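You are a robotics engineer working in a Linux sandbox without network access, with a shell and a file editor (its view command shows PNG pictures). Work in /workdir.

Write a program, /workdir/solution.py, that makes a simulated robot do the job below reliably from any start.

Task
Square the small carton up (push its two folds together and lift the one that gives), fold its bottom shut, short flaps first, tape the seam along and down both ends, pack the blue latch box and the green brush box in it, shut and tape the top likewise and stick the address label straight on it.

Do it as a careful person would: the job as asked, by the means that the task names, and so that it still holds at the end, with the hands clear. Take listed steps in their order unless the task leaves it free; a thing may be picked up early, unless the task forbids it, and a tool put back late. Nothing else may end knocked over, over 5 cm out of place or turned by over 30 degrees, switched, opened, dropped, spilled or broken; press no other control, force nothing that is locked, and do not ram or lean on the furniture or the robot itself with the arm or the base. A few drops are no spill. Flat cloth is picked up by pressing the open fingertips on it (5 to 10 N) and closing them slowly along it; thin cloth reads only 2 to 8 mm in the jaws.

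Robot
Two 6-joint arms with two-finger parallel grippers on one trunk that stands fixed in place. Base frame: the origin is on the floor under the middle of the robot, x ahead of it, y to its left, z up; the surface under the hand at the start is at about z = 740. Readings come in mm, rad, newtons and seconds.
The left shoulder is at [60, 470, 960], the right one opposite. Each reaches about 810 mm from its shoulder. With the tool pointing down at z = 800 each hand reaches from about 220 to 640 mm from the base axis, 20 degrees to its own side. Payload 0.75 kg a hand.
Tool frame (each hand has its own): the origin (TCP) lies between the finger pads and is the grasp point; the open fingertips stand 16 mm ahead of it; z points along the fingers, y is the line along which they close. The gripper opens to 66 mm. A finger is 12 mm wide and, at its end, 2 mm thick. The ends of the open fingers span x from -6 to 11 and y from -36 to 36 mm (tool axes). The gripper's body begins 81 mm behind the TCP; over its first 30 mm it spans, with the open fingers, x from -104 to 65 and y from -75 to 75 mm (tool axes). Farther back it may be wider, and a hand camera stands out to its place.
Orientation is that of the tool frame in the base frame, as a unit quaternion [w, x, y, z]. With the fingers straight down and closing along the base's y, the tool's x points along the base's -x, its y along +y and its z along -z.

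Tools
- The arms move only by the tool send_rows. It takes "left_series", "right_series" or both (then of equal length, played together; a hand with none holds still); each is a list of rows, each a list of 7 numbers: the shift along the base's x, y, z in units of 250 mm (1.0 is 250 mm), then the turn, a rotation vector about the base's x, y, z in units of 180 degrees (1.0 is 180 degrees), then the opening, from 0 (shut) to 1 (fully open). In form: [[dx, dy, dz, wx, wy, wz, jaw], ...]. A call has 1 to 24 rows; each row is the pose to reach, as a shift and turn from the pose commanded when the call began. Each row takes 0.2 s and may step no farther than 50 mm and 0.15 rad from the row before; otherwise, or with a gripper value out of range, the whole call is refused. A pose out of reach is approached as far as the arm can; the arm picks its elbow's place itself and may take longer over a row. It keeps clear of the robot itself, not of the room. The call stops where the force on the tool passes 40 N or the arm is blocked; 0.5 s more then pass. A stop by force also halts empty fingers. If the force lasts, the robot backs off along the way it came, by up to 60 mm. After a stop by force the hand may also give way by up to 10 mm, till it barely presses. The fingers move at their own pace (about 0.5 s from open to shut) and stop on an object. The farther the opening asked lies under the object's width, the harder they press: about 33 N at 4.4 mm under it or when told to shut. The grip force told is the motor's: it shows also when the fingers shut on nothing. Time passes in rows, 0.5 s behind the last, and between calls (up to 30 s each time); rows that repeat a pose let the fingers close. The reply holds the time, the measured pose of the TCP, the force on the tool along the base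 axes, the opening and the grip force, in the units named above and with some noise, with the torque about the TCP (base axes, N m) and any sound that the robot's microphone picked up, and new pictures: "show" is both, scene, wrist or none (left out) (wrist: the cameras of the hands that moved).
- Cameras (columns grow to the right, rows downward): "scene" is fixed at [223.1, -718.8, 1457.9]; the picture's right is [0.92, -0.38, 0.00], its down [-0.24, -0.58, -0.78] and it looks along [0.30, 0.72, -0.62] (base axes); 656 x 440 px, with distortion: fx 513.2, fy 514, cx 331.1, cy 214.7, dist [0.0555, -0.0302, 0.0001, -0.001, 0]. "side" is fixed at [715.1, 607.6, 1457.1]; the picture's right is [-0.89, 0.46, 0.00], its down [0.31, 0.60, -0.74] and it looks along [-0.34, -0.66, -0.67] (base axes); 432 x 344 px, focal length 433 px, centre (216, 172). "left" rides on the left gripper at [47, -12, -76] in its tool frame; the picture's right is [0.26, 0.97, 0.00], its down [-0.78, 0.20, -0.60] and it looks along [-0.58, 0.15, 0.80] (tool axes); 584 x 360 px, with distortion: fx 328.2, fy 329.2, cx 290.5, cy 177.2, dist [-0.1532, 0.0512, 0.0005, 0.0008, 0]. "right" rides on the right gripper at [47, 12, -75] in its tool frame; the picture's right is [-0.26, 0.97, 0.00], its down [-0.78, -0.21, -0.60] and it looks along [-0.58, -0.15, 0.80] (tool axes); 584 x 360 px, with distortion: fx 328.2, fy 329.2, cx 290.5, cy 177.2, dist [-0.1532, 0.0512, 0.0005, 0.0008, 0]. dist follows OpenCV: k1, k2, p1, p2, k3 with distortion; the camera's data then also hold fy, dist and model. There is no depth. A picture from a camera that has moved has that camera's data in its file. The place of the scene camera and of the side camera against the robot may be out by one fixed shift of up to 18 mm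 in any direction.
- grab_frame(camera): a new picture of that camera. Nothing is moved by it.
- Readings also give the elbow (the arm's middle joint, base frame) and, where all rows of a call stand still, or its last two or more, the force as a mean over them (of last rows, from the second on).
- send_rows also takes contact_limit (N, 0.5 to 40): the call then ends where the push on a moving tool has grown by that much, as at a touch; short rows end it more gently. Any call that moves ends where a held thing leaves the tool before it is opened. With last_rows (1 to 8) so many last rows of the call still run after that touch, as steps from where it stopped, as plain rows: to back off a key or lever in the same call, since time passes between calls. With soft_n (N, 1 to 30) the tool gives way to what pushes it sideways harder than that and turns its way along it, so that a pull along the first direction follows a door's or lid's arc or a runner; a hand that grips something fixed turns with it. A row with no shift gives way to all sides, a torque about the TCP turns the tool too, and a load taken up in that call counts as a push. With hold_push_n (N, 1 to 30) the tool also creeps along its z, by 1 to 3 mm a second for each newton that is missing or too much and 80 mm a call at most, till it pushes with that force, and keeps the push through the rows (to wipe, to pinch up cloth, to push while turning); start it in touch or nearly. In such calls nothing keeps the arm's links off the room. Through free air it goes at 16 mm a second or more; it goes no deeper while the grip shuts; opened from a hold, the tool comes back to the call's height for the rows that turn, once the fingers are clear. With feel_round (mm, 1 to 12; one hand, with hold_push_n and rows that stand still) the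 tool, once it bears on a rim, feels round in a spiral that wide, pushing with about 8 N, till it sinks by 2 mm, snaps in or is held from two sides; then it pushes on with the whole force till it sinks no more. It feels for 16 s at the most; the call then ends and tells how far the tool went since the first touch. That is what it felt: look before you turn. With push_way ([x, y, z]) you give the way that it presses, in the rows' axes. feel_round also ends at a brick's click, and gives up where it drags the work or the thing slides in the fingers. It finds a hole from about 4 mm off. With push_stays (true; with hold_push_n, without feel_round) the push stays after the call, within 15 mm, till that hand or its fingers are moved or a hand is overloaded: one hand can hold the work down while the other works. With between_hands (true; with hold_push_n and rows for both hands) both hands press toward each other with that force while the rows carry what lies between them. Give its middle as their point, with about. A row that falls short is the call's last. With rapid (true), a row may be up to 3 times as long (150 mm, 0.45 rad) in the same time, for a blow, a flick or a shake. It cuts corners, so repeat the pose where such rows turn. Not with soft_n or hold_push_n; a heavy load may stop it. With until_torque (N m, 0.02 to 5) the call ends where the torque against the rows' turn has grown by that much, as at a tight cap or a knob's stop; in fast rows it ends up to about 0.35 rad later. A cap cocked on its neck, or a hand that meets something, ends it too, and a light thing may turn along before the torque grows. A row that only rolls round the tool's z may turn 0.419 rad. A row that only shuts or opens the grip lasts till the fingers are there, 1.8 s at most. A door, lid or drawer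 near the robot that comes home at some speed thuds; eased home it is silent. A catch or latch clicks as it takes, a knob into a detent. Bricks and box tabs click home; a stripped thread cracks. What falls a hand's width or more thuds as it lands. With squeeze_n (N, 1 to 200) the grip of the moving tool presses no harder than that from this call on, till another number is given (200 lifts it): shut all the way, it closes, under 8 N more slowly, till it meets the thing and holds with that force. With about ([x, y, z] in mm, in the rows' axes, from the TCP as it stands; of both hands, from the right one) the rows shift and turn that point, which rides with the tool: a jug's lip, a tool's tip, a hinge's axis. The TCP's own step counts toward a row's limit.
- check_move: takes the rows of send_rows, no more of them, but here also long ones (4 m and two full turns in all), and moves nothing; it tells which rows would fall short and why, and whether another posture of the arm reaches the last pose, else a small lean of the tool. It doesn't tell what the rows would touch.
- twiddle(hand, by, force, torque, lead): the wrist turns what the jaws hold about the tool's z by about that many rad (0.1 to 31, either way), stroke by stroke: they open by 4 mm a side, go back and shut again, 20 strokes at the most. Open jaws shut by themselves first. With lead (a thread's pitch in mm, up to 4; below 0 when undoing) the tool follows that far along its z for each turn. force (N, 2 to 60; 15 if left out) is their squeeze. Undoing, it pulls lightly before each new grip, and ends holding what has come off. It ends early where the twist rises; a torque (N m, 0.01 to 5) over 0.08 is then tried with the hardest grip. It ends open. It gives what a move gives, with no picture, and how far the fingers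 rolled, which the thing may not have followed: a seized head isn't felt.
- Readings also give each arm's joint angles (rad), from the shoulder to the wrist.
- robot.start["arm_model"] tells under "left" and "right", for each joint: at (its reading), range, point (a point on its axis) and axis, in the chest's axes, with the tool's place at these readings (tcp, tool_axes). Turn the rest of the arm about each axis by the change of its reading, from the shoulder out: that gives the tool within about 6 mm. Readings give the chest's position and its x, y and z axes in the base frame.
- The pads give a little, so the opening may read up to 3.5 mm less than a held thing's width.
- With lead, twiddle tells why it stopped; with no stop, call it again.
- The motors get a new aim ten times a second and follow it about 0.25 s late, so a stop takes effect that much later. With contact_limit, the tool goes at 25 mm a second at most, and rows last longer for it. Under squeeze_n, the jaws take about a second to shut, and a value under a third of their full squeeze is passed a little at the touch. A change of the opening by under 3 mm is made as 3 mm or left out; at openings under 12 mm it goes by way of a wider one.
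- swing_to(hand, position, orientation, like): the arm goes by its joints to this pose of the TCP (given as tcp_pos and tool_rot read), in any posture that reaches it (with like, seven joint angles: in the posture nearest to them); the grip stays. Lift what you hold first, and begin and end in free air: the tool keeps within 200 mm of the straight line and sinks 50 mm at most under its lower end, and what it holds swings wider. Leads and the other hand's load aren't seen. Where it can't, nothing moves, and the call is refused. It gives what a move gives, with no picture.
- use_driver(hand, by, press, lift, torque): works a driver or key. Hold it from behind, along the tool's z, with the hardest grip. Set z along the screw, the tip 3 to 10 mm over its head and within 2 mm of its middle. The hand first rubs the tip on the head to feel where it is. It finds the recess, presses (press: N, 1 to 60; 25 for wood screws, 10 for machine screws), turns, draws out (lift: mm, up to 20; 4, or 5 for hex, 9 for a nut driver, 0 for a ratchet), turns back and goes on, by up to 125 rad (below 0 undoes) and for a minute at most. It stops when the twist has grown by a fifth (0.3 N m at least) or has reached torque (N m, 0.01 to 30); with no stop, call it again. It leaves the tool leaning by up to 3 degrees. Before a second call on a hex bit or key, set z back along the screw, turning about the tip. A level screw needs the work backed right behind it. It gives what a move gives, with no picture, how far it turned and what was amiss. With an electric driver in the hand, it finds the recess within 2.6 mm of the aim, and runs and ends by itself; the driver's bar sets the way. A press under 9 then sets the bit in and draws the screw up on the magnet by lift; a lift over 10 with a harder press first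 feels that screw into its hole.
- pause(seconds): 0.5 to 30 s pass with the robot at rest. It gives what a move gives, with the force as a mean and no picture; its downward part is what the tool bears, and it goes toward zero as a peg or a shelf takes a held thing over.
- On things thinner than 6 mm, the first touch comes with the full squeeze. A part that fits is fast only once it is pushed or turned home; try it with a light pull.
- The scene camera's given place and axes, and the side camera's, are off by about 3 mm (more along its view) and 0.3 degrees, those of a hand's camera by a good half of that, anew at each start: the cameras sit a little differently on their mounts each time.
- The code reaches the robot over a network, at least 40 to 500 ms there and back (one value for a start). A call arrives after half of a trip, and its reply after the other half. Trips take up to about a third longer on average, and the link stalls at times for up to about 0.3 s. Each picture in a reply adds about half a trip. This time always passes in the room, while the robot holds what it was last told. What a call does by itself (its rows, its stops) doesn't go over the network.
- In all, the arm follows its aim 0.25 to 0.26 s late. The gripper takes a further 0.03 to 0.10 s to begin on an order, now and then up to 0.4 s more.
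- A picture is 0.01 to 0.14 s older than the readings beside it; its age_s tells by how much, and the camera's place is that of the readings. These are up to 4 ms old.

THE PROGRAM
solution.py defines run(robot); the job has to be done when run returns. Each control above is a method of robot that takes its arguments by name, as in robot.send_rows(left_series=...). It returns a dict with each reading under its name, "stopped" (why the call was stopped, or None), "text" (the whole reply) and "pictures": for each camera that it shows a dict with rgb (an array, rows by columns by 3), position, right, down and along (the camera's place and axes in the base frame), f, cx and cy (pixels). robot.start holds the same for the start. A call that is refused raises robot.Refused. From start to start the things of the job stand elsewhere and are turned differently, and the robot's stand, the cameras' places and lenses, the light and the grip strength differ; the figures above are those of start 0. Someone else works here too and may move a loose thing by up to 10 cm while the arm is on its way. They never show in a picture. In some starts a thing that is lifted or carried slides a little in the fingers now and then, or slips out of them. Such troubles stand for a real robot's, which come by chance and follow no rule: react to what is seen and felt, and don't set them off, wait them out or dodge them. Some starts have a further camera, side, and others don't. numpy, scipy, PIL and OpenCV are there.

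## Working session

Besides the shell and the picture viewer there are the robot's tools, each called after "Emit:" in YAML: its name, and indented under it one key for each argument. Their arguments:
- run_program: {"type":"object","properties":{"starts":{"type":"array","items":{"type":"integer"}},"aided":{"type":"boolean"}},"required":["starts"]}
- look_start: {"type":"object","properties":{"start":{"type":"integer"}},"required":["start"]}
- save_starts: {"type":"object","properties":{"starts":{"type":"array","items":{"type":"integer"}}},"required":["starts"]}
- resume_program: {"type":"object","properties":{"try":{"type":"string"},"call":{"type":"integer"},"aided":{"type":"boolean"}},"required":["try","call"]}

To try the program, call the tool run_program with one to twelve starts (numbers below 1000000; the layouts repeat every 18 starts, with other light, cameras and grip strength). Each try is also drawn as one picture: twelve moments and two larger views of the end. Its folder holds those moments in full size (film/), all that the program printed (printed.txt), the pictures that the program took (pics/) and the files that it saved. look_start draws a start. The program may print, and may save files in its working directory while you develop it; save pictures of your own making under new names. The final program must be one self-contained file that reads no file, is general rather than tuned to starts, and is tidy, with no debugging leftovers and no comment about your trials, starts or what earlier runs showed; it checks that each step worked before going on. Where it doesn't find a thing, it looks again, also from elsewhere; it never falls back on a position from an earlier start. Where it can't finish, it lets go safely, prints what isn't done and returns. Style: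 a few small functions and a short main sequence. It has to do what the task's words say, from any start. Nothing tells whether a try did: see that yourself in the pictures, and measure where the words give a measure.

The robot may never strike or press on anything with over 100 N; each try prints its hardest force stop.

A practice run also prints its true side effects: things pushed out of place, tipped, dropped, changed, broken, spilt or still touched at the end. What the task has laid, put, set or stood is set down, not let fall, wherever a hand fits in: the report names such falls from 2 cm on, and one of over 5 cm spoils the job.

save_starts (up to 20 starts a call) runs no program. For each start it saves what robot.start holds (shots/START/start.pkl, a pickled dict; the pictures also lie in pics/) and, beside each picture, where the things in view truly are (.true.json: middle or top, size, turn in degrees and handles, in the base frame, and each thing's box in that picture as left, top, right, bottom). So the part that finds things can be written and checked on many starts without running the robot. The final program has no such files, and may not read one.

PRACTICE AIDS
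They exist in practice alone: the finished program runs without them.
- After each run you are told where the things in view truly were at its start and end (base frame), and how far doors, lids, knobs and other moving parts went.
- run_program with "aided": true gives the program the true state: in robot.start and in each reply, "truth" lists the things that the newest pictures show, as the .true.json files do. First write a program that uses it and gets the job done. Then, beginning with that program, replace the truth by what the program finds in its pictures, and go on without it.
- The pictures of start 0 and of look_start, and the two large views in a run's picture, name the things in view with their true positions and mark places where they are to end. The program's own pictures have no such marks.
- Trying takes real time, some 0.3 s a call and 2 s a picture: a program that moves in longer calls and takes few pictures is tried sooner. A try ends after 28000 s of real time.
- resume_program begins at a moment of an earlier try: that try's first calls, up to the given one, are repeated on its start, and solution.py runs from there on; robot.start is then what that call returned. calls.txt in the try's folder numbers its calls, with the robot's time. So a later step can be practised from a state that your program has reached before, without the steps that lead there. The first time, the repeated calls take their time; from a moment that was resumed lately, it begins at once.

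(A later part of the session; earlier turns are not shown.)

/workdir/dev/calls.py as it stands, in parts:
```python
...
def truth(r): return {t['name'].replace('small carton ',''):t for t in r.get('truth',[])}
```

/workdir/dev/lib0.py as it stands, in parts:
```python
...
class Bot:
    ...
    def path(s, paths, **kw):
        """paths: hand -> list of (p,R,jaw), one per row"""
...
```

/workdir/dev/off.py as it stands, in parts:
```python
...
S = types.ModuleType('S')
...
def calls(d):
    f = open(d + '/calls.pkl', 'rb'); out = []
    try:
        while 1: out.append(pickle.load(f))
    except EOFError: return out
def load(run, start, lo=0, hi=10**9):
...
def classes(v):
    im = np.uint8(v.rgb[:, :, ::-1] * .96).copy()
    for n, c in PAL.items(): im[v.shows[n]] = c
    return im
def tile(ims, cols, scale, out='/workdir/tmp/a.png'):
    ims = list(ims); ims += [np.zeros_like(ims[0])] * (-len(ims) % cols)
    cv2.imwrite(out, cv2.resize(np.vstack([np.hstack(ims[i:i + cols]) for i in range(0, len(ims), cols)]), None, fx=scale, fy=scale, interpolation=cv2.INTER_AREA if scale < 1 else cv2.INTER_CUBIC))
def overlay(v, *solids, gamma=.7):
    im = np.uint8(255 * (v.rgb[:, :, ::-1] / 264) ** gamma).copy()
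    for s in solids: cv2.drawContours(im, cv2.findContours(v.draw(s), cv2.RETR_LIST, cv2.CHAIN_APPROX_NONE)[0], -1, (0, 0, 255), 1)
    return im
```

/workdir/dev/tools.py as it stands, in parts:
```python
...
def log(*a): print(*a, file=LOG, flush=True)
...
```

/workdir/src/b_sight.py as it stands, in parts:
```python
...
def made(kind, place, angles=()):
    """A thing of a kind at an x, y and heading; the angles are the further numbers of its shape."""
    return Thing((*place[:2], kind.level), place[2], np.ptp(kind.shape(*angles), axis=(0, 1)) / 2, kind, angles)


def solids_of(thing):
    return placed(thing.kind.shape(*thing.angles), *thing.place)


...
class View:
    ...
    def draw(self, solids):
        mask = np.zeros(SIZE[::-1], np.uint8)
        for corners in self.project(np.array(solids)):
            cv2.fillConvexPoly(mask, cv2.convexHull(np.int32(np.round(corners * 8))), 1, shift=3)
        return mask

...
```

```bash
cd /workdir; sed -n 280,560p src/e_job.py; cat src/f_run.py; cat dev/mk.py dev/tools.py
```

```text
    b.grip('right', 0, squeeze_n=14)
    check(17 < b.grip('right', 0) < 27, 'the tape gun is not in the fingers')
    b.take_up('right', GUN.name)
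    b.found[GUN.name] = b.fallen.pop(GUN.name, gun)
    arm.origin = rest_pose(b.found[GUN.name])
    arm.load = (Thing((-141, 50, 0), 0, (154, 62, 29)).points(4) - GRIP[0]) @ GRIP[1]
    arm.weight, arm.mass, arm.point = GUN_WEIGHT, (GUN_MASS - GRIP[0]) @ GRIP[1], -GRIP[0] @ GRIP[1]
    b.move({'right': rest_pose(gun, 180)}, 8)
    b.grip('right', 0, squeeze_n=200)


def put_back(b, hand):
    """Sets what a hand holds down where it belongs."""
    arm = b.arm[hand]
    name, origin = arm.holds, arm.origin
    b.shift({hand: 40 * Z}, 5, push={hand: 0 * Z})
    b.travel({hand: moved(origin, 175 * Z)})
    b.move({hand: moved(origin, 20 * Z)}, 8)
    arm.weight = 0
    b.move({hand: origin}, 5)
    b.release(hand, 1)
    note(b, b.found[name])
    b.move({hand: moved(origin, -90 * origin[1][:, 2])}, 20)


def tidy_gun(b):
    """If the gun has slipped out of the hand, takes it back to its place."""
    if GUN.name in b.fallen:
        off = locate(b, ['right'], b.found[GUN.name]).points() - b.fallen[GUN.name].points()
        if np.linalg.norm(off, axis=1).max() > 30:
            take_gun(b)
            put_back(b, 'right')
        b.home('right')


def roll(b, carton, way, along=0., down=0., speed=4):
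    """Takes the gun's roller through (along, up, pitch), pushing so; gives how far along and up it has got."""
    arm, force = b.right, along * carton.along - down * Z
    b.move({'right': [tape_pose(carton, *p, force) for p in way]}, speed, push={'right': force})
    p, R = arm.pose
    axle = R @ GRIP[1][2]
    return carton.local(p + turn(GUN_FLEX * (arm.torque @ axle) * axle) @ R @ arm.point)[::2] - (0, TOP)


def hold_down(b, pose, jaw):
    b.move({'left': moved(pose, 15 * Z)}, 10)
    b.move({'left': pose}, 5, {'left': jaw}, {'left': -16 * Z})
    check(abs(b.left.miss[2]) < 7, 'the long flaps do not lie flat')


def start_tape(b, carton):
    """Sticks the tape's end on the right-hand wall, and draws it up and onto the seam."""
    for force in (6, 9, 12):
        roll(b, carton, [(-150, -55, 110)], speed=15)
        b.trim('right')
        roll(b, carton, [(-123, -55, 110)], force)
        b.wait(1)
        b.heard = ''
        roll(b, carton, [(-123, -8, 110)], force)
        if 'rip' in b.heard:
            break
        roll(b, carton, [(-150, -8, 110)])
    check('rip' in b.heard, 'the tape does not stick')
    roll(b, carton, [(-122, 8, 105), (-114, 16, 100), (-95, 16, 98)], 2)
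    roll(b, carton, [(-85, 12, 98)], 2, 8)
    roll(b, carton, [(-50, 12, 100)], 2, 8, 5)


def draw_tape(b, carton):
    """Draws the tape along the seam, feels for the edge and rolls it down the wall; gives where that edge is."""
    roll(b, carton, [(30, 12, 92)], 0, 8, 10)
    roll(b, carton, [(75, 12, 50)], 0, 7, 10)
    _, top = roll(b, carton, [(100, 12, 33)], 0, 4.5, 6)
    for along in range(108, 150, 6):
        if roll(b, carton, [(along, 12, 33)], 0, 4.5)[1] < top - 9:
            break
    for down in range(2, 27, 4):
        if roll(b, carton, [(along + 2, top - down, 33)], -2, 1)[1] < top - 21:
            break
    along, _ = roll(b, carton, [(along, top - down - 4, 33)], -7)
    along, _ = roll(b, carton, [(along, top - 48, 33)], -7, 0, 5)
    return along, top


def cut_tape(b, carton, along, top):
    """Tips the gun until its blade bears on the wall and the tape is heard to part."""
    b.heard = ''
    for down in (40, 31, 47):
        roll(b, carton, [(along, top - down, 35)], -5, 0, 5)
        for pitch in (47, 54, 61, 68):
            roll(b, carton, [(along, top - down, pitch)], -4, 0, 6)
            if 'snap' in b.heard:
                roll(b, carton, [(along + 10, top - down - 4, pitch), (along + 35, top - down, pitch)], speed=5)
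                return
    raise Failed('the tape is not cut')


def tape_shows(b, hand, carton):
    """Whether a hand's camera sees tape from the middle of the seam to well down the wall at that hand's end."""
    def redness(along, down, across):
        pixels = view.project(np.array([carton.at(SIDE[hand] * along, a, TOP - down - d) for a in across for d in (-1, 0, 1)]))
        return np.median(sample(ratio, pixels, 1)) if sample(np.uint8(view.free), pixels).all() else np.nan

    target = carton.at(SIDE[hand] * LONG / 2, 0, 15)
    side = nearest(bearing(-SIDE[hand] * carton.along) - bearing(target - SHOULDER[hand]), 0, 360)
    spots = [(along, 0) for along in range(103, 0, -20)] + [(LONG / 2 + BOARD, down) for down in (15, 28)]
    for view in look(b, [hand], target, 260, 48, 0.75 * side):
        ratio = cv2.blur(np.log(view.rgb[..., 0] / view.rgb[..., 1]), (3, 3))
        if any(redness(*spot, range(-12, 13, 3)) < redness(*spot, np.r_[-55:-35:4, 39:56:4]) + 0.035 for spot in spots):
            return False
    return True


def is_taped(b):
    carton = locate(b, HANDS, b.found[CARTON])
    return min(carton.angles[[1, 3]]) > 80 and all(tape_shows(b, hand, carton) for hand in HANDS)


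def tape(b):
    """Tapes the seam along and down both ends, while the left hand holds the flaps down."""
    if b.tries and is_taped(b):
        return
    carton = b.found[CARTON]
    b.home('left')
    take_gun(b)
    b.travel({'right': tape_pose(carton, -185, -30, 95)})
    b.travel({'left': roof_pose(carton, 85)}, {'left': 1})
    b.trim('left')
    hold_down(b, roof_pose(carton), 0.5)
    carton = note(b, bent(carton, 90, 90, 90, 90, 90))
    start_tape(b, carton)
    b.shift({'left': 25 * Z}, 10, push={'left': 0 * Z})
    b.shift({'left': 30 * Z + 50 * carton.along + 40 * carton.across}, 25)
    b.travel({'left': side_pose(carton, 50, 30)}, {'left': 0})
    hold_down(b, side_pose(carton), 0)
    cut_tape(b, carton, *draw_tape(b, carton))
    b.shift({'left': 25 * Z}, 10, push={'left': 0 * Z})
    b.shift({'left': 60 * Z + 130 * carton.across + 30 * carton.along}, 30, {'left': 1})
    b.home('left')
    put_back(b, 'right')
    check(is_taped(b), 'the tape does not run along the seam and down both ends')


# ---------------------------------------------------------------- turning the carton over

def turn_over(b):
    """Clamps the carton between two opposite edges, turns it onto its bottom and carries it to where it is packed."""
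    def both(*way):
        return {h: [clamp_pose(carton, h, *p) for p in way] for h in HANDS}

    def pressing(force, yaw=0):
        return {h: -SIDE[h] * force * flat(carton.heading - diagonal + yaw) for h in HANDS}

    carton, diagonal = b.found[CARTON], bearing((LONG / 2 + BOARD, WIDE / 2 + BOARD))
    if carton.kind is INVERTED:
        b.travel({h: clamp_pose(carton, h, 940, 0, 45, 60) for h in HANDS}, {h: 1 for h in HANDS})
        b.move(both((844, 0, 30, 45)), 20)
        b.trim(*HANDS)
        b.move(both((844, 0, 30, 2)), 6, push=pressing(14))
        b.move(both((870, 0, 30, 2)), 8)
        b.move(both((955, 0, 10), (955, 90, 0)), 11)
        b.move(both((955, 180, -10), (835, 180, -35, 2, -10)), 11, push=pressing(14, -10))
        b.move(both((812, 180, -35, 2, -10)), 5)
        b.move(both((814, 180, -35, 12, -10)), 6, push=pressing(0))
        b.move(both((816, 180, -35, 50, -10), (960, 180, -55, 60, -10)))
        carton = made(UPRIGHT, carton.place - (0, 0, 2 * diagonal + 10), [90, 0, 0, 0, 0])
    carton = locate(b, HANDS, carton)
    b.home('left')
    b.travel({'right': carry_pose(carton, 70)}, {'right': 0.8})
    b.move({'right': carry_pose(carton)}, 15)
    check(1 < b.grip('right', 0) < 6, 'the flap is not in the fingers')
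    way = [carry_pose(carton.to(place), 12) for place in np.linspace(carton.place, b.packing.place, 4)]
    b.move({'right': way + [carry_pose(b.packing)]}, 15)
    b.grip('right', 0.6)
    b.shift({'right': 70 * Z})
    locate(b, HANDS, carton.to(b.packing.place))


# ---------------------------------------------------------------- the label

def peel_label(b):
    """Pinches the label's free end and peels it off the feeder; gives the hand that has it."""
    hand, pitch = plan_label(b, b.found[LABEL.name])
    b.home(*HANDS)
    label = approach(b, hand, b.found[LABEL.name], lambda label: peel_pose(label, pitch, -45, 60), 0.7)
    b.move({hand: peel_pose(label, pitch, -30, 0)}, 15)
    b.trim(hand)
    b.move({hand: peel_pose(label, pitch, 0, -3)}, 10)
    b.move({hand: peel_pose(label, pitch, 0, 7)}, 3, {hand: 0.15})
    b.grip(hand, 0)
    b.take_up(hand, LABEL.name)
    b.move({hand: peel_pose(label, pitch, 10, 40)}, 5)
    b.move({hand: peel_pose(label, pitch, 20, 130)}, 8)
    return hand


def stick_label(b):
    """Lays the label lengthwise on a top flap, free end first, and dabs it down with the other hand."""
    def dab(along):
        b.move({other: dab_pose(carton, hand, along, 18)}, 15)
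        b.move({other: dab_pose(carton, hand, along)}, 4, push={other: -6 * Z})

    def lift():
        b.shift({other: 22 * Z}, 8, push={other: 0 * Z})

    carton, hand = b.found[CARTON], peel_label(b)
    other = OTHER[hand]
    b.travel({hand: lay_pose(carton, hand, 40, 120)})
    b.move({hand: lay_pose(carton, hand, 25, 65)}, 12)
    b.trim(hand)
    b.move({hand: [lay_pose(carton, hand, *p) for p in ((25, 50), (32, 35), (37, 20), (39, 7))]}, 5)
    b.travel({other: dab_pose(carton, hand, -35, 70)}, {other: 0})
    b.trim(other)
    for along in (-40, -15):
        dab(along)
        lift()
    dab(0)
    b.move({hand: lay_pose(carton, hand, 39, 9)}, 5)
    b.release(hand, 0.15)
    b.move({hand: [lay_pose(carton, hand, 50, 9), lay_pose(carton, hand, 75, 12)]}, 4)
    b.move({hand: lay_pose(carton, hand, 150, 60)}, 20)
    b.home(hand)
    for along in (25, 48):
        lift()
        dab(along)
    b.shift({other: 60 * Z}, 15, push={other: 0 * Z})
    label = locate(b, [other], made(STUCK, (*carton.at(0, 35 * SIDE[hand])[:2], carton.heading)))
    b.home(other)
    check(abs(label.heading - carton.heading) < 8, 'the label is stuck on askew')


# ---------------------------------------------------------------- the job

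def let_go(b):
    """Sets down what the hands hold and takes them clear."""
    for hand, arm in b.arm.items():
        if not arm.holds:
            b.release(hand, min(1, (arm.gap + 12) / SPAN))
            b.move({hand: moved(arm.goal, 50 * Z - 40 * arm.goal[1][:, 2])}, 15, push={hand: 0 * Z})
            b.home(hand)
    for hand, arm in b.arm.items():
        if arm.holds:
            put_back(b, hand)
            b.home(hand)


JOB = (('find the things', survey),
       ('make room', make_room),
       ('square the carton up', square_up),
       ('stand it on its head', stand_up),
       ('open the bottom out', lambda b: splay(b, b.work)),
       ('fold the bottom shut', shut),
       ('tape the bottom', tape),
       ('put the tape gun back', tidy_gun),
       ('turn the carton over', turn_over),
       ('open the top out', lambda b: splay(b, b.packing)),
       ('pack the blue box', lambda b: pack(b, BLUE)),
       ('pack the green box', lambda b: pack(b, GREEN)),
       ('fold the top shut', shut),
       ('tape the top', tape),
       ('stick the label on', stick_label),
       ('put the tape gun back', tidy_gun))
def attempt(b, name, step):
    """Does a step; after a failure the hands let go, and it is tried anew."""
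    for b.tries in range(4):
        try:
            step(b)
            return True
        except (Failed, b.robot.Refused) as trouble:
            print(f'Trying to {name}: {trouble}.')
        for _ in range(3):
            with contextlib.suppress(Failed, b.robot.Refused):
                let_go(b)
                break
    return False


def run(robot):
    b = Body(robot)
    for done, (name, step) in enumerate(JOB):
        if not attempt(b, name, step):
            print('Not done:', '; '.join(name for name, _ in JOB[done:]))
            return
    b.home(*HANDS)
    print('The carton is packed, taped and labelled.')
# usage: mk.py LAST TRIES [run:start:mark ...]      builds the practice program;   mk.py final   builds the real one
import sys, glob, base64, pickle, os, py_compile, zlib
parts = sorted(glob.glob('/workdir/src/[a-e]_*.py'))
if sys.argv[1] == 'final': out = '\n\n'.join(open(f).read() for f in parts + ['/workdir/src/f_run.py'])
else:
    out = '\n\n'.join(open(f).read() for f in parts + ['/workdir/dev/tools.py'] + ([os.environ['X']] if os.environ.get('X') else [])); sts = []
    for a in sys.argv[3:]:
        r, s, m = a.split(':'); d = '/workdir/runs/%03d_start%s' % (int(r), s); sts.append(pickle.load(open(d + '/mark_%s.pkl' % m, 'rb'))); print('resume', d.split('/')[-1], 'call', sts[-1]['n'])
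    out += 'LAST, TRIES = %s, %s\nRESUME = %r\n' % (sys.argv[1], sys.argv[2], base64.b64encode(zlib.compress(pickle.dumps(sts))).decode() if sts else None)
open('/workdir/solution.py', 'w').write(out); py_compile.compile('/workdir/solution.py', doraise=True)
import pickle, base64, time, traceback, zlib
np.set_printoptions(precision=1, suppress=True, linewidth=200)
LOG = open('log.txt', 'w'); DRY = False
def log(*a): print(*a, file=LOG, flush=True)
class Rec:
    def __init__(s, robot):
        s._r = robot; s.start = robot.start; s.Refused = robot.Refused; s.f = open('calls.pkl', 'wb'); s.n = 0; s.truth = {t['name']: t for t in robot.start.get('truth', [])}; s.last = robot.start; s.time = 0; s.body = None
        pickle.dump(('start', {}, s.strip(robot.start), None), s.f)
    def strip(s, r): return {k: (v if k != 'pictures' else {c: {a: b for a, b in p.items() if a != 'rgb'} for c, p in v.items()}) for k, v in r.items()}
    def __getattr__(s, n):
        def f(**k):
            r = getattr(s._r, n)(**k); s.n += 1; s.last = r; s.time = r.get('time_s', s.time); b = s.body
            who = [(fr.name, fr.lineno) for fr in traceback.extract_stack(limit=9) if 'solution' in fr.filename]
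            pickle.dump((n, k, s.strip(r), dict(n=s.n, who=who, cal={h: (a.offset, a.askew) for h, a in b.arm.items()})), s.f); s.f.flush()
            s.truth.update({t['name']: t for t in r.get('truth', [])})
            if r.get('stopped'): log('  #%d STOP' % s.n, r['stopped'][11:90])
            for l in r['text'].split('\n'):
                if 'heard' in l and l.replace('rip', '').strip(', ') != 'heard:': log('  #%d' % s.n, l[:60])
            return r
        return f
def cframe(T):
    A, P = [], []
    for n, d, h in (('left', vec(111.75, 0, 0), 46.7), ('right', vec(-111.75, 0, 0), 46.7), ('back', vec(0, 76.75, 0), 50.7), ('front', vec(0, -76.75, 0), 50.7)):
        w = T.get('small carton %s wall' % n if n != 'front' else 'small carton')
        if w: A.append(d); P.append(w['centre'])
        for e, s in (('bottom', -1), ('top', 1)):
            f = T.get('small carton %s %s flap' % (n, e))
            if f: A.append(d + s * h * Z); P.append(f['pivot'])
    A, P = np.array(A), np.array(P, float)
    R = Rotation.align_vectors(P - P.mean(0), A - A.mean(0))[0].as_matrix()
    return P.mean(0) - R @ A.mean(0), R
def state(r):
    T = {t['name']: t for t in r.get('truth', [])}
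    if not T or DRY: return ''
    f = lambda n: ('%d' % round(T['small carton ' + n]['now'])) if 'small carton ' + n in T else '?'
    w = f('left wall') if f('left wall') != '?' else f('right wall')
    s = 'w%s' % w + ''.join(' %s[%s]' % (e[0], ' '.join(f('%s %s flap' % (k, e)) for k in ('left', 'right', 'front', 'back'))) for e in ('bottom', 'top'))
    try:
        if w != '?' and abs(int(w) - 90) > 20: t = T['small carton']; return s + ' C(%d %d %d) h%d' % (*t['centre'], t['yaw'])
        c, R = cframe(T); return s + ' c(%.0f %.0f %.0f) h%.0f z%s' % (*c, math.degrees(math.atan2(R[1, 0], R[0, 0])) % 180, ('%+d' % round(R[2, 2]) if abs(R[2, 2]) > .9995 else R[2].round(2).tolist()))
    except Exception: return s
def iv(v): return '(' + ' '.join('%d' % round(x) for x in v) + ')'
def caller(depth=3):
    st = [fr for fr in traceback.extract_stack(limit=12)[:-2] if 'solution' in fr.filename and fr.name not in ('shift', 'f', 'g', 'home', 'travel', 'trim', 'move', 'release')]
    return '%s:%d' % (st[-1].name, st[-1].lineno)
def spy():
    def wrap(name):
        old = getattr(Body, name)
        def g(b, *a, **k):
            r = old(b, *a, **k); hands = [a[0]] if name == 'grip' else list(a[0]) if name in ('move', 'travel') else []
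            log('#%d %ds %s %s' % (b.robot.n, b.robot.time, name[0], caller()), *['%s%s e%s F%s g%.0f' % (h[0].upper(), iv(b.arm[h].where()), iv(b.arm[h].miss), iv(b.arm[h].force), b.arm[h].gap) for h in hands], state(b.robot.last))
            return r
        setattr(Body, name, g)
    for n in ('move', 'travel', 'grip'): wrap(n)
    G = globals(); old_match = G['match']
    def g(views, guess):
        thing, seen = old_match(views, guess); T = B0.robot.truth; k = thing.kind
        t = T.get({'blue box': 'blue latch box', 'green box': 'green brush box', 'label': 'address label', 'stuck label': 'address label', 'tape gun': 'yellow tape gun', 'leaflet': 'carton leaflet'}.get(k.name))
        log('   SEE', k.name, 'guess', iv(guess.place), '->', thing.place, thing.angles if len(thing.angles) else '', seen, '%.2f %d' % agreement(views, k.colours, solids_of(thing)), t and ('true', t['centre'], t['yaw'], t.get('tilt')) or state(B0.robot.last))
        return thing, seen
    if not DRY: G['match'] = g
def pack_thing(t): return dict(centre=t.centre, heading=t.heading, half=t.half, kind=t.kind and [n for n in KINDS if globals()[n] is t.kind][0], angles=t.angles)
def unpack_thing(d): return Thing(**dict(d, kind=d['kind'] and globals()[d['kind']]))
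KINDS = 'STUCK BLUE GREEN LABEL GUN LEAFLET LYING INVERTED UPRIGHT'.split()
def mark(b, name, step):
    st = dict(n=b.robot.n, step=step, truth=b.robot.truth, arms={h: dict(a.__dict__) for h, a in b.arm.items()}, things={k: pack_thing(t) for k, t in b.things.items()}, found={k: pack_thing(t) for k, t in b.found.items()},
              fallen={k: pack_thing(t) for k, t in b.fallen.items()}, other={k: v for k, v in b.__dict__.items() if k in ('front', 'edge')}, places={k: pack_thing(v) for k, v in b.__dict__.items() if k in ('work', 'packing')})
    pickle.dump(st, open('mark_%s.pkl' % name, 'wb')); log('== mark', name, 'call', b.robot.n, JOB[step][0] if step < len(JOB) else 'end')
def begin(robot):
    global B0
    spy(); rec = Rec(robot)
    if not RESUME: b = B0 = rec.body = Body(rec); return b, 0
    p = robot.start['left_tcp_pos'] + robot.start['right_tcp_pos'] if isinstance(robot.start['left_tcp_pos'], list) else np.r_[robot.start['left_tcp_pos'], robot.start['right_tcp_pos']]
    sts = pickle.loads(zlib.decompress(base64.b64decode(RESUME)))
    st = min(sts, key=lambda s: np.abs(np.r_[s['arms']['left']['reading'][0], s['arms']['right']['reading'][0]] - p).sum())
    b = B0 = rec.body = Body.__new__(Body); b.robot, b.heard, b.arm = rec, '', {}
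    for h in HANDS: b.arm[h] = Arm.__new__(Arm); b.arm[h].__dict__.update(st['arms'][h]); setattr(b, h, b.arm[h])
    b.things, b.found = ({k: unpack_thing(d) for k, d in st[n].items()} for n in ('things', 'found'))
    b.fallen = {k: unpack_thing(d) for k, d in st.get('fallen', {}).items()}; [a.drop() for a in b.arm.values()]
    b.__dict__.update(st['other']); b.__dict__.update({k: unpack_thing(d) for k, d in st['places'].items()}); rec.n = st['n']; rec.truth = {**st['truth'], **rec.truth}
    return b, st['step']
def run(robot):
    b, first = begin(robot)
    try:
        for i in range(first, min(LAST + 1, len(JOB))):
            if i > first: b.wait(.5); mark(b, str(i), i)
            if DRY: robot.tag = str(i)
            for b.tries in range(TRIES):
                try: JOB[i][1](b); break
                except Failed as e:
                    log('FAILED', JOB[i][0], ':', e)
                    if not DRY: b.robot.grab_frame(camera='scene')
                    for _ in range(3):
                        try: let_go(b); break
                        except Failed as e: log('LET GO FAILED', e)
                    if b.tries == TRIES - 1: return
            if i == 0: log('cal', *[np.degrees(a.offset) for a in b.arm.values()], b.front, b.edge)
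            if i == 1: log('plan', b.work.place, b.packing.place)
            if not DRY: b.robot.grab_frame(camera='scene')
        b.wait(.5); mark(b, str(i + 1), i + 1); log('DONE')
    except Exception:
        log(traceback.format_exc())
        if DRY: raise
```

```bash
cd /workdir; cat dev/off.py tmp/t3.py dev/lg.sh; ls runs | tail -20; W=150 bash dev/lg.sh 053 21 0 2 'SEE|FAIL'
```

```text
"""offline loading of views"""
import sys, glob, pickle, json, types, time
import numpy as np, cv2
S = types.ModuleType('S')
for f in sorted(glob.glob('/workdir/src/[a-d]_*.py')): exec(compile(open(f).read(), f, 'exec'), S.__dict__)
np.set_printoptions(precision=1, suppress=True, linewidth=200)
def calls(d):
    f = open(d + '/calls.pkl', 'rb'); out = []
    try:
        while 1: out.append(pickle.load(f))
    except EOFError: return out
def load(run, start, lo=0, hi=10**9):
    d = '/workdir/runs/%03d_start%d' % (run, start) if isinstance(run, int) else run; C = calls(d)
    st = pickle.load(open('/workdir/shots/%d/start.pkl' % start, 'rb')) if 'left' not in C[0][2].get('pictures', {}) else C[0][2]
    arms = {h: S.Arm(h, st) for h in S.HANDS}; views = []; truth = {}
    marks = sorted(glob.glob(d + '/mark_*.pkl')) or sorted(glob.glob('/workdir/runs/*_start%d/mark_1.pkl' % start))
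    if marks:
        for h in S.HANDS: arms[h].lens = pickle.load(open(marks[-1], 'rb'))['arms'][h]['lens']
    files = {h: [f for f in sorted(glob.glob(d + '/pics/*_%s.png' % h))] for h in S.HANDS}
    pos = {f: json.load(open(f[:-4] + '.json'))['position'] for h in files for f in files[h]}
    for i, (n, k, r, x) in enumerate(C):
        truth.update({t['name']: t for t in r.get('truth', [])})
        if 'left_tcp_pos' in r:
            for a in arms.values(): a.read(r)
        if n == 'grab_frame' and k['camera'] in S.HANDS:
            h = k['camera']; p = dict(r['pictures'][h]); f = [f for f in files[h] if np.allclose(pos[f], p['position'], atol=.11)][0]; files[h].remove(f)
            num = x['n'] if x else i
            if not lo <= num <= hi: continue
            if x: arms[h].offset, arms[h].askew = x['cal'][h]
            p['rgb'] = cv2.imread(f)[:, :, ::-1]; v = S.View(arms[h], p); v.who, v.file, v.picture, v.n, v.truth = x and [w[0] for w in x['who']], f, p, num, dict(truth); views.append(v)
    return arms, views, truth
PAL = dict(table=(150, 110, 70), grey=(70, 70, 70), tan=(110, 160, 200), blue=(255, 0, 0), green=(0, 200, 0), yellow=(0, 255, 255), orange=(0, 120, 255), white=(255, 255, 255))
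def classes(v):
    im = np.uint8(v.rgb[:, :, ::-1] * .96).copy()
    for n, c in PAL.items(): im[v.shows[n]] = c
    return im
def tile(ims, cols, scale, out='/workdir/tmp/a.png'):
    ims = list(ims); ims += [np.zeros_like(ims[0])] * (-len(ims) % cols)
    cv2.imwrite(out, cv2.resize(np.vstack([np.hstack(ims[i:i + cols]) for i in range(0, len(ims), cols)]), None, fx=scale, fy=scale, interpolation=cv2.INTER_AREA if scale < 1 else cv2.INTER_CUBIC))
def overlay(v, *solids, gamma=.7):
    im = np.uint8(255 * (v.rgb[:, :, ::-1] / 264) ** gamma).copy()
    for s in solids: cv2.drawContours(im, cv2.findContours(v.draw(s), cv2.RETR_LIST, cv2.CHAIN_APPROX_NONE)[0], -1, (0, 0, 255), 1)
    return im
import sys; sys.path.insert(0,'/workdir/dev')
from off import *
ims=[]
for start in (19,27,33):
    arms,views,T=load(53,start,300)
    vs=[v for v in views if 'is_packed' in v.who][:1]+[v for v in views if 'locate' in v.who and 'take_box' in v.who][:1]
    for v in vs:
        t=v.truth['blue latch box']; s=S.solids_of(S.made(S.BLUE,(*t['centre'][:2],t['yaw']+90)))+7*S.Z
        ims+= [overlay(v,s),classes(v)]
        m=v.draw(s+0)>0; print(start,v.n,v.place,np.percentile(v.rgb[m],(25,50,75),axis=0).round().tolist())
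tile(ims,4,0.55)
# lg.sh run start from_mark to_mark [regex]
awk -v a="$3" -v b="$4" 'BEGIN{on=(a==0)} /^== mark/{on=($3>=a && $3<b)} on' /workdir/runs/$(printf %03d $1)_start$2/log.txt | grep -v " t \(look\|calibration_views\|sweep\|survey\|let_go\)" | grep -E "${5:-.}" | sed 's/ t\[[^]]*\]//; s/ b\[0 [0?] [0?] [0?]\]//; s/ z-1$//; s/ z\[-\?0\.[01][0-9]\?, \(1.0\|0.99\), -\?0.0\]//; s/, / /g; s/'"'"'//g' | cut -c1-${W:-170}
050_start17
050_start8
051_start0
051_start13
051_start17
051_start5
051_start8
052_start13
053_start19
053_start20
053_start21
053_start22
053_start24
053_start25
053_start27
053_start28
053_start30
053_start32
053_start33
053_start34awk: cmd. line:1: fatal: cannot open file `/workdir/runs/043_start21/log.txt' for reading: No such file or directory
```

```bash
cd /workdir; W=150 bash dev/lg.sh 53 21 0 2 'SEE|FAIL' | head -30; cat > tmp/t4.py <<'E'
import sys; sys.path.insert(0,'/workdir/dev')
from off import *
arms,views,T=load(53,21)
ims=[]
vs=[v for v in views if 'locate' in v.who][:3]
for v in vs:
    t=v.truth['blue latch box']; s=S.solids_of(S.made(S.BLUE,(*t['centre'][:2],t['yaw']+90)))
    ims+= [overlay(v,s),classes(v)]
    m=v.draw(s+0)>0; print(v.n,v.place,np.percentile(v.rgb[m],(25,50,75),axis=0).round().tolist())
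tile(ims,2,0.8)
E
python3 tmp/t4.py
```

```text
   SEE blue box guess (308 194 108) -> [305.7 187.4 117.3]  False 0.49 987 (true [308.0 186.0 760.0] 28.0 0)
   SEE blue box guess (306 187 117) -> [306.  187.5 116.9]  False 0.59 168 (true [308.0 186.0 760.0] 28.0 0)
   SEE blue box guess (306 187 117) -> [306.  187.5 116.9]  False 0.59 168 (true [308.0 186.0 760.0] 28.0 0)
   SEE blue box guess (306 187 117) -> [305.9 188.4 118.6]  False 0.40 182 (true [308.0 186.0 760.0] 28.0 0)
   SEE blue box guess (306 187 117) -> [305.9 188.4 118.6]  False 0.40 182 (true [308.0 186.0 760.0] 28.0 0)
   SEE blue box guess (306 187 117) -> [303.3 186.3 112.6]  False 0.10 126 (true [308.0 186.0 760.0] 28.0 0)
   SEE blue box guess (316 197 117) -> [303.8 186.6 114.3]  False 0.11 147 (true [308.0 186.0 760.0] 28.0 0)
FAILED find the things : the blue box is not to be seen as it should be
   SEE blue box guess (308 182 120) -> [306.1 186.7 117.9]  True 0.73 1134 (true [308.0 186.0 760.0] 28.0 0)
   SEE green box guess (284 362 84) -> [287.9 360.3  74.1]  True 0.86 553 (true [290.0 360.0 756.0] -15.0 0)
   SEE label guess (470 240 12) -> [467.2 244.2   6.5]  True 0.97 1645 (true [469.0 243.0 815.0] -83.0 0)
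   SEE tape gun guess (600 -544 -4) -> [ 609.4 -535.1    3.2]  True 0.98 1540 (true [464.0 -497.0 769.0] 3.0 0)
   SEE leaflet guess (700 -112 -96) -> [ 702.3 -115.6  -94.8]  True 0.94 4606 (true [703.0 -119.0 873.0] -95.0 0)
   SEE blue box guess (306 187 118) -> [305.9 190.4 118.8]  True 0.87 224 (true [308.0 186.0 760.0] 28.0 0)
FAILED make room : the blue box has slipped out of the left hand
   SEE blue box guess (306 190 119) -> [303.8 194.4 120.2]  False 0.62 175 (true [305.0 193.0 760.0] 31.0 0)
   SEE blue box guess (286 220 126) -> [288.  221.8 120.3]  False 0.38 105 (true [305.0 193.0 760.0] 31.0 0)
   SEE blue box guess (306 190 119) -> [304.2 194.9 120.8]  False 0.36 203 (true [305.0 193.0 760.0] 31.0 0)
   SEE blue box guess (306 200 126) -> [304.3 195.  121.1]  False 0.36 203 (true [305.0 193.0 760.0] 31.0 0)
   SEE blue box guess (306 190 119) -> [302.9 193.4 119.9]  False 0.09 140 (true [305.0 193.0 760.0] 31.0 0)
   SEE blue box guess (286 220 111) -> [300.2 191.5 112.4]  False 0.01 119 (true [305.0 193.0 760.0] 31.0 0)
FAILED make room : the blue box is not to be seen as it should be
   SEE blue box guess (306 190 119) -> [303.9 194.5 120.1]  False 0.62 182 (true [305.0 193.0 760.0] 31.0 0)
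   SEE blue box guess (286 220 126) -> [279.7 234.9 121.8]  False 0.26 119 (true [305.0 193.0 760.0] 31.0 0)
   SEE blue box guess (306 190 119) -> [303.9 195.3 120.8]  False 0.36 210 (true [305.0 193.0 760.0] 31.0 0)
   SEE blue box guess (306 200 126) -> [304.  195.6 121.3]  False 0.36 210 (true [305.0 193.0 760.0] 31.0 0)
   SEE blue box guess (306 190 119) -> [302.1 193.9 118.8]  False 0.06 133 (true [305.0 193.0 760.0] 31.0 0)
   SEE blue box guess (306 200 126) -> [303.9 195.4 123.4]  False 0.07 119 (true [305.0 193.0 760.0] 31.0 0)
FAILED make room : the blue box is not to be seen as it should be
59 [306.4 186.5 998.1] [[89.0, 113.0, 160.0], [137.0, 150.0, 171.0], [223.0, 226.0, 214.0]]
61 [ 240.7  237.7 1068.2] [[92.0, 116.0, 163.0], [121.0, 139.0, 170.0], [211.0, 214.0, 207.0]]
63 [ 253.7  271.5 1126.3] [[92.0, 113.0, 155.0], [120.0, 137.0, 163.0], [203.0, 205.0, 197.0]]
```

View /workdir/tmp/a.png

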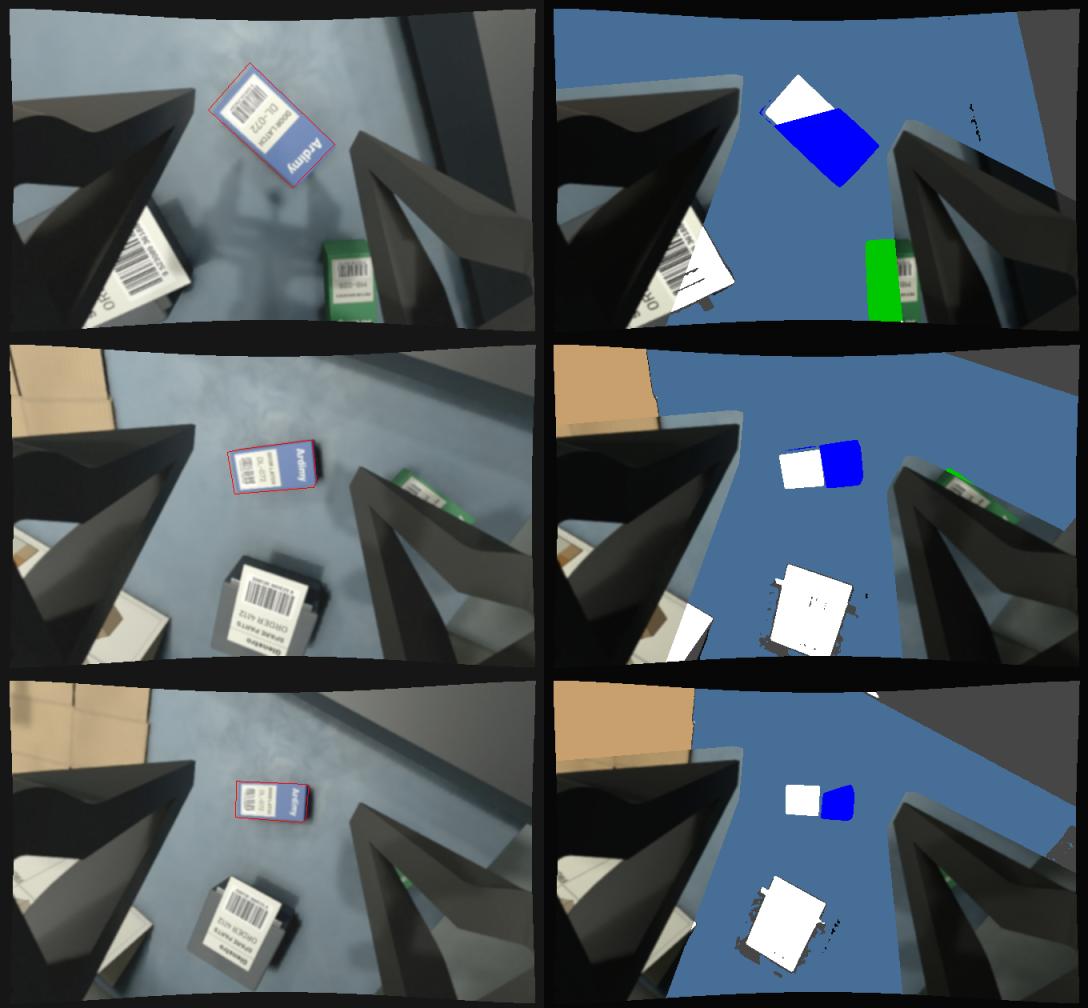

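```bash
cd /workdir; cat > tmp/t5.py <<'E'
import sys; sys.path.insert(0,'/workdir/dev')
from off import *
def tint(p): 
    return np.log(p[...,::2]/p[...,1:2])
for run,starts in ((53,(19,20,21,22,24,25,27,28,30,32,33,34)),(51,(0,5,8,13,17))):
  for start in starts:
    arms,views,T=load(run,start,0,75)
    out={}
    for v in views:
        if v.arm.hand!='left': continue
        tb=v.shows['table']&(v.bright>.8)
        if tb.sum()<5000: continue
        t0=np.median(tint(v.rgb[tb]),axis=0); out.setdefault('table',[]).append(t0); out.setdefault('lum',[]).append([np.median(v.rgb[tb][:,1])/100,0])
        if v.shows['tan'].sum()>5000: out.setdefault('tan',[]).append(np.median(tint(v.rgb[v.shows['tan']]),axis=0)-t0)
        if v.shows['white'].sum()>1500: out.setdefault('white',[]).append(np.median(tint(v.rgb[v.shows['white']]),axis=0)-t0)
        for name,k,key in (('blue',S.BLUE,'blue latch box'),('green',S.GREEN,'green brush box')):
            t=T0=pickle.load(open(glob.glob('/workdir/runs/%03d_start%d/calls.pkl'%(run,start))[0],'rb'))[2]['truth']; t=[x for x in t if x['name']==key]
            if not t: continue
            t=t[0]; s=S.solids_of(S.made(k,(*t['centre'][:2],t['yaw']+90)))[0]; top=s[s[:,2]>745][None]
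            m=(cv2.erode(v.draw(top),np.ones((3,3)))>0)&v.free
            if m.sum()>600 and v.n<60:
                p=v.rgb[m]; p=p[p[:,0]<np.percentile(p[:,0],25)]
                out.setdefault(name,[]).append(np.median(tint(p),axis=0)-t0)
    print(start,*['%s(%.2f %.2f)'%(k,*np.median(out[k],axis=0)) for k in ('lum','table','tan','white','blue','green') if k in out])
E
python3 tmp/t5.py
```

```text
19 lum(1.18 0.00) table(-0.24 0.14) tan(0.33 -0.40) white(0.15 -0.15) blue(-0.10 0.32) green(-0.50 -0.44)
20 lum(1.28 0.00) table(-0.21 0.13) tan(0.33 -0.40) white(0.15 -0.12) blue(-0.09 0.33) green(-0.42 -0.45)
21 lum(1.33 0.00) table(-0.15 0.04) tan(0.32 -0.40) white(0.15 -0.15) blue(-0.12 0.30) green(-0.62 -0.52)
22 lum(1.55 0.00) table(-0.21 0.15) tan(0.33 -0.40) white(0.10 -0.13) blue(-0.09 0.33) green(-0.36 -0.44)
24 lum(1.30 0.00) table(-0.21 0.13) tan(0.33 -0.40) white(0.10 -0.12) blue(-0.11 0.35) green(-0.42 -0.41)
25 lum(1.20 0.00) table(-0.22 0.10) tan(0.32 -0.39) white(0.15 -0.12) blue(-0.16 0.38) green(-0.26 -0.37)
27 lum(1.53 0.00) table(-0.21 0.12) tan(0.32 -0.40) white(0.15 -0.11) blue(-0.19 0.35) green(-0.53 -0.50)
28 lum(1.50 0.00) table(-0.23 0.11) tan(0.32 -0.39) white(0.16 -0.15) blue(-0.23 0.40) green(-0.21 -0.12)
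30 lum(1.12 0.00) table(-0.25 0.13) tan(0.33 -0.40) white(0.15 -0.12) blue(-0.17 0.38) green(-0.37 -0.42)
32 lum(1.02 0.00) table(-0.15 0.07) tan(0.32 -0.40) white(0.10 -0.12) blue(-0.09 0.33) green(-0.35 -0.44)
33 lum(1.20 0.00) table(-0.18 0.12) tan(0.33 -0.40) white(0.16 -0.15) blue(-0.26 0.44) green(-0.09 -0.00)
34 lum(1.11 0.00) table(-0.20 0.12) tan(0.32 -0.40) white(0.12 -0.12) blue(-0.09 0.34) green(-0.41 -0.47)
0 lum(1.35 0.00) table(-0.21 0.11) tan(0.32 -0.40) white(0.13 -0.12) blue(-0.23 0.42) green(-0.46 -0.48)
5 lum(1.32 0.00) table(-0.21 0.11) tan(0.33 -0.40) white(0.15 -0.16) blue(-0.23 0.42) green(-0.08 -0.01)
8 lum(1.29 0.00) table(-0.16 0.08) tan(0.32 -0.40) white(0.15 -0.14) blue(-0.18 0.39) green(-0.34 -0.43)
13 lum(1.26 0.00) table(-0.26 0.12) tan(0.33 -0.40) white(0.16 -0.13) blue(-0.21 0.39) green(-0.66 -0.57)
17 lum(1.35 0.00) table(-0.20 0.06) tan(0.32 -0.40) white(0.09 -0.11) blue(-0.11 0.35) green(-0.45 -0.49)
```

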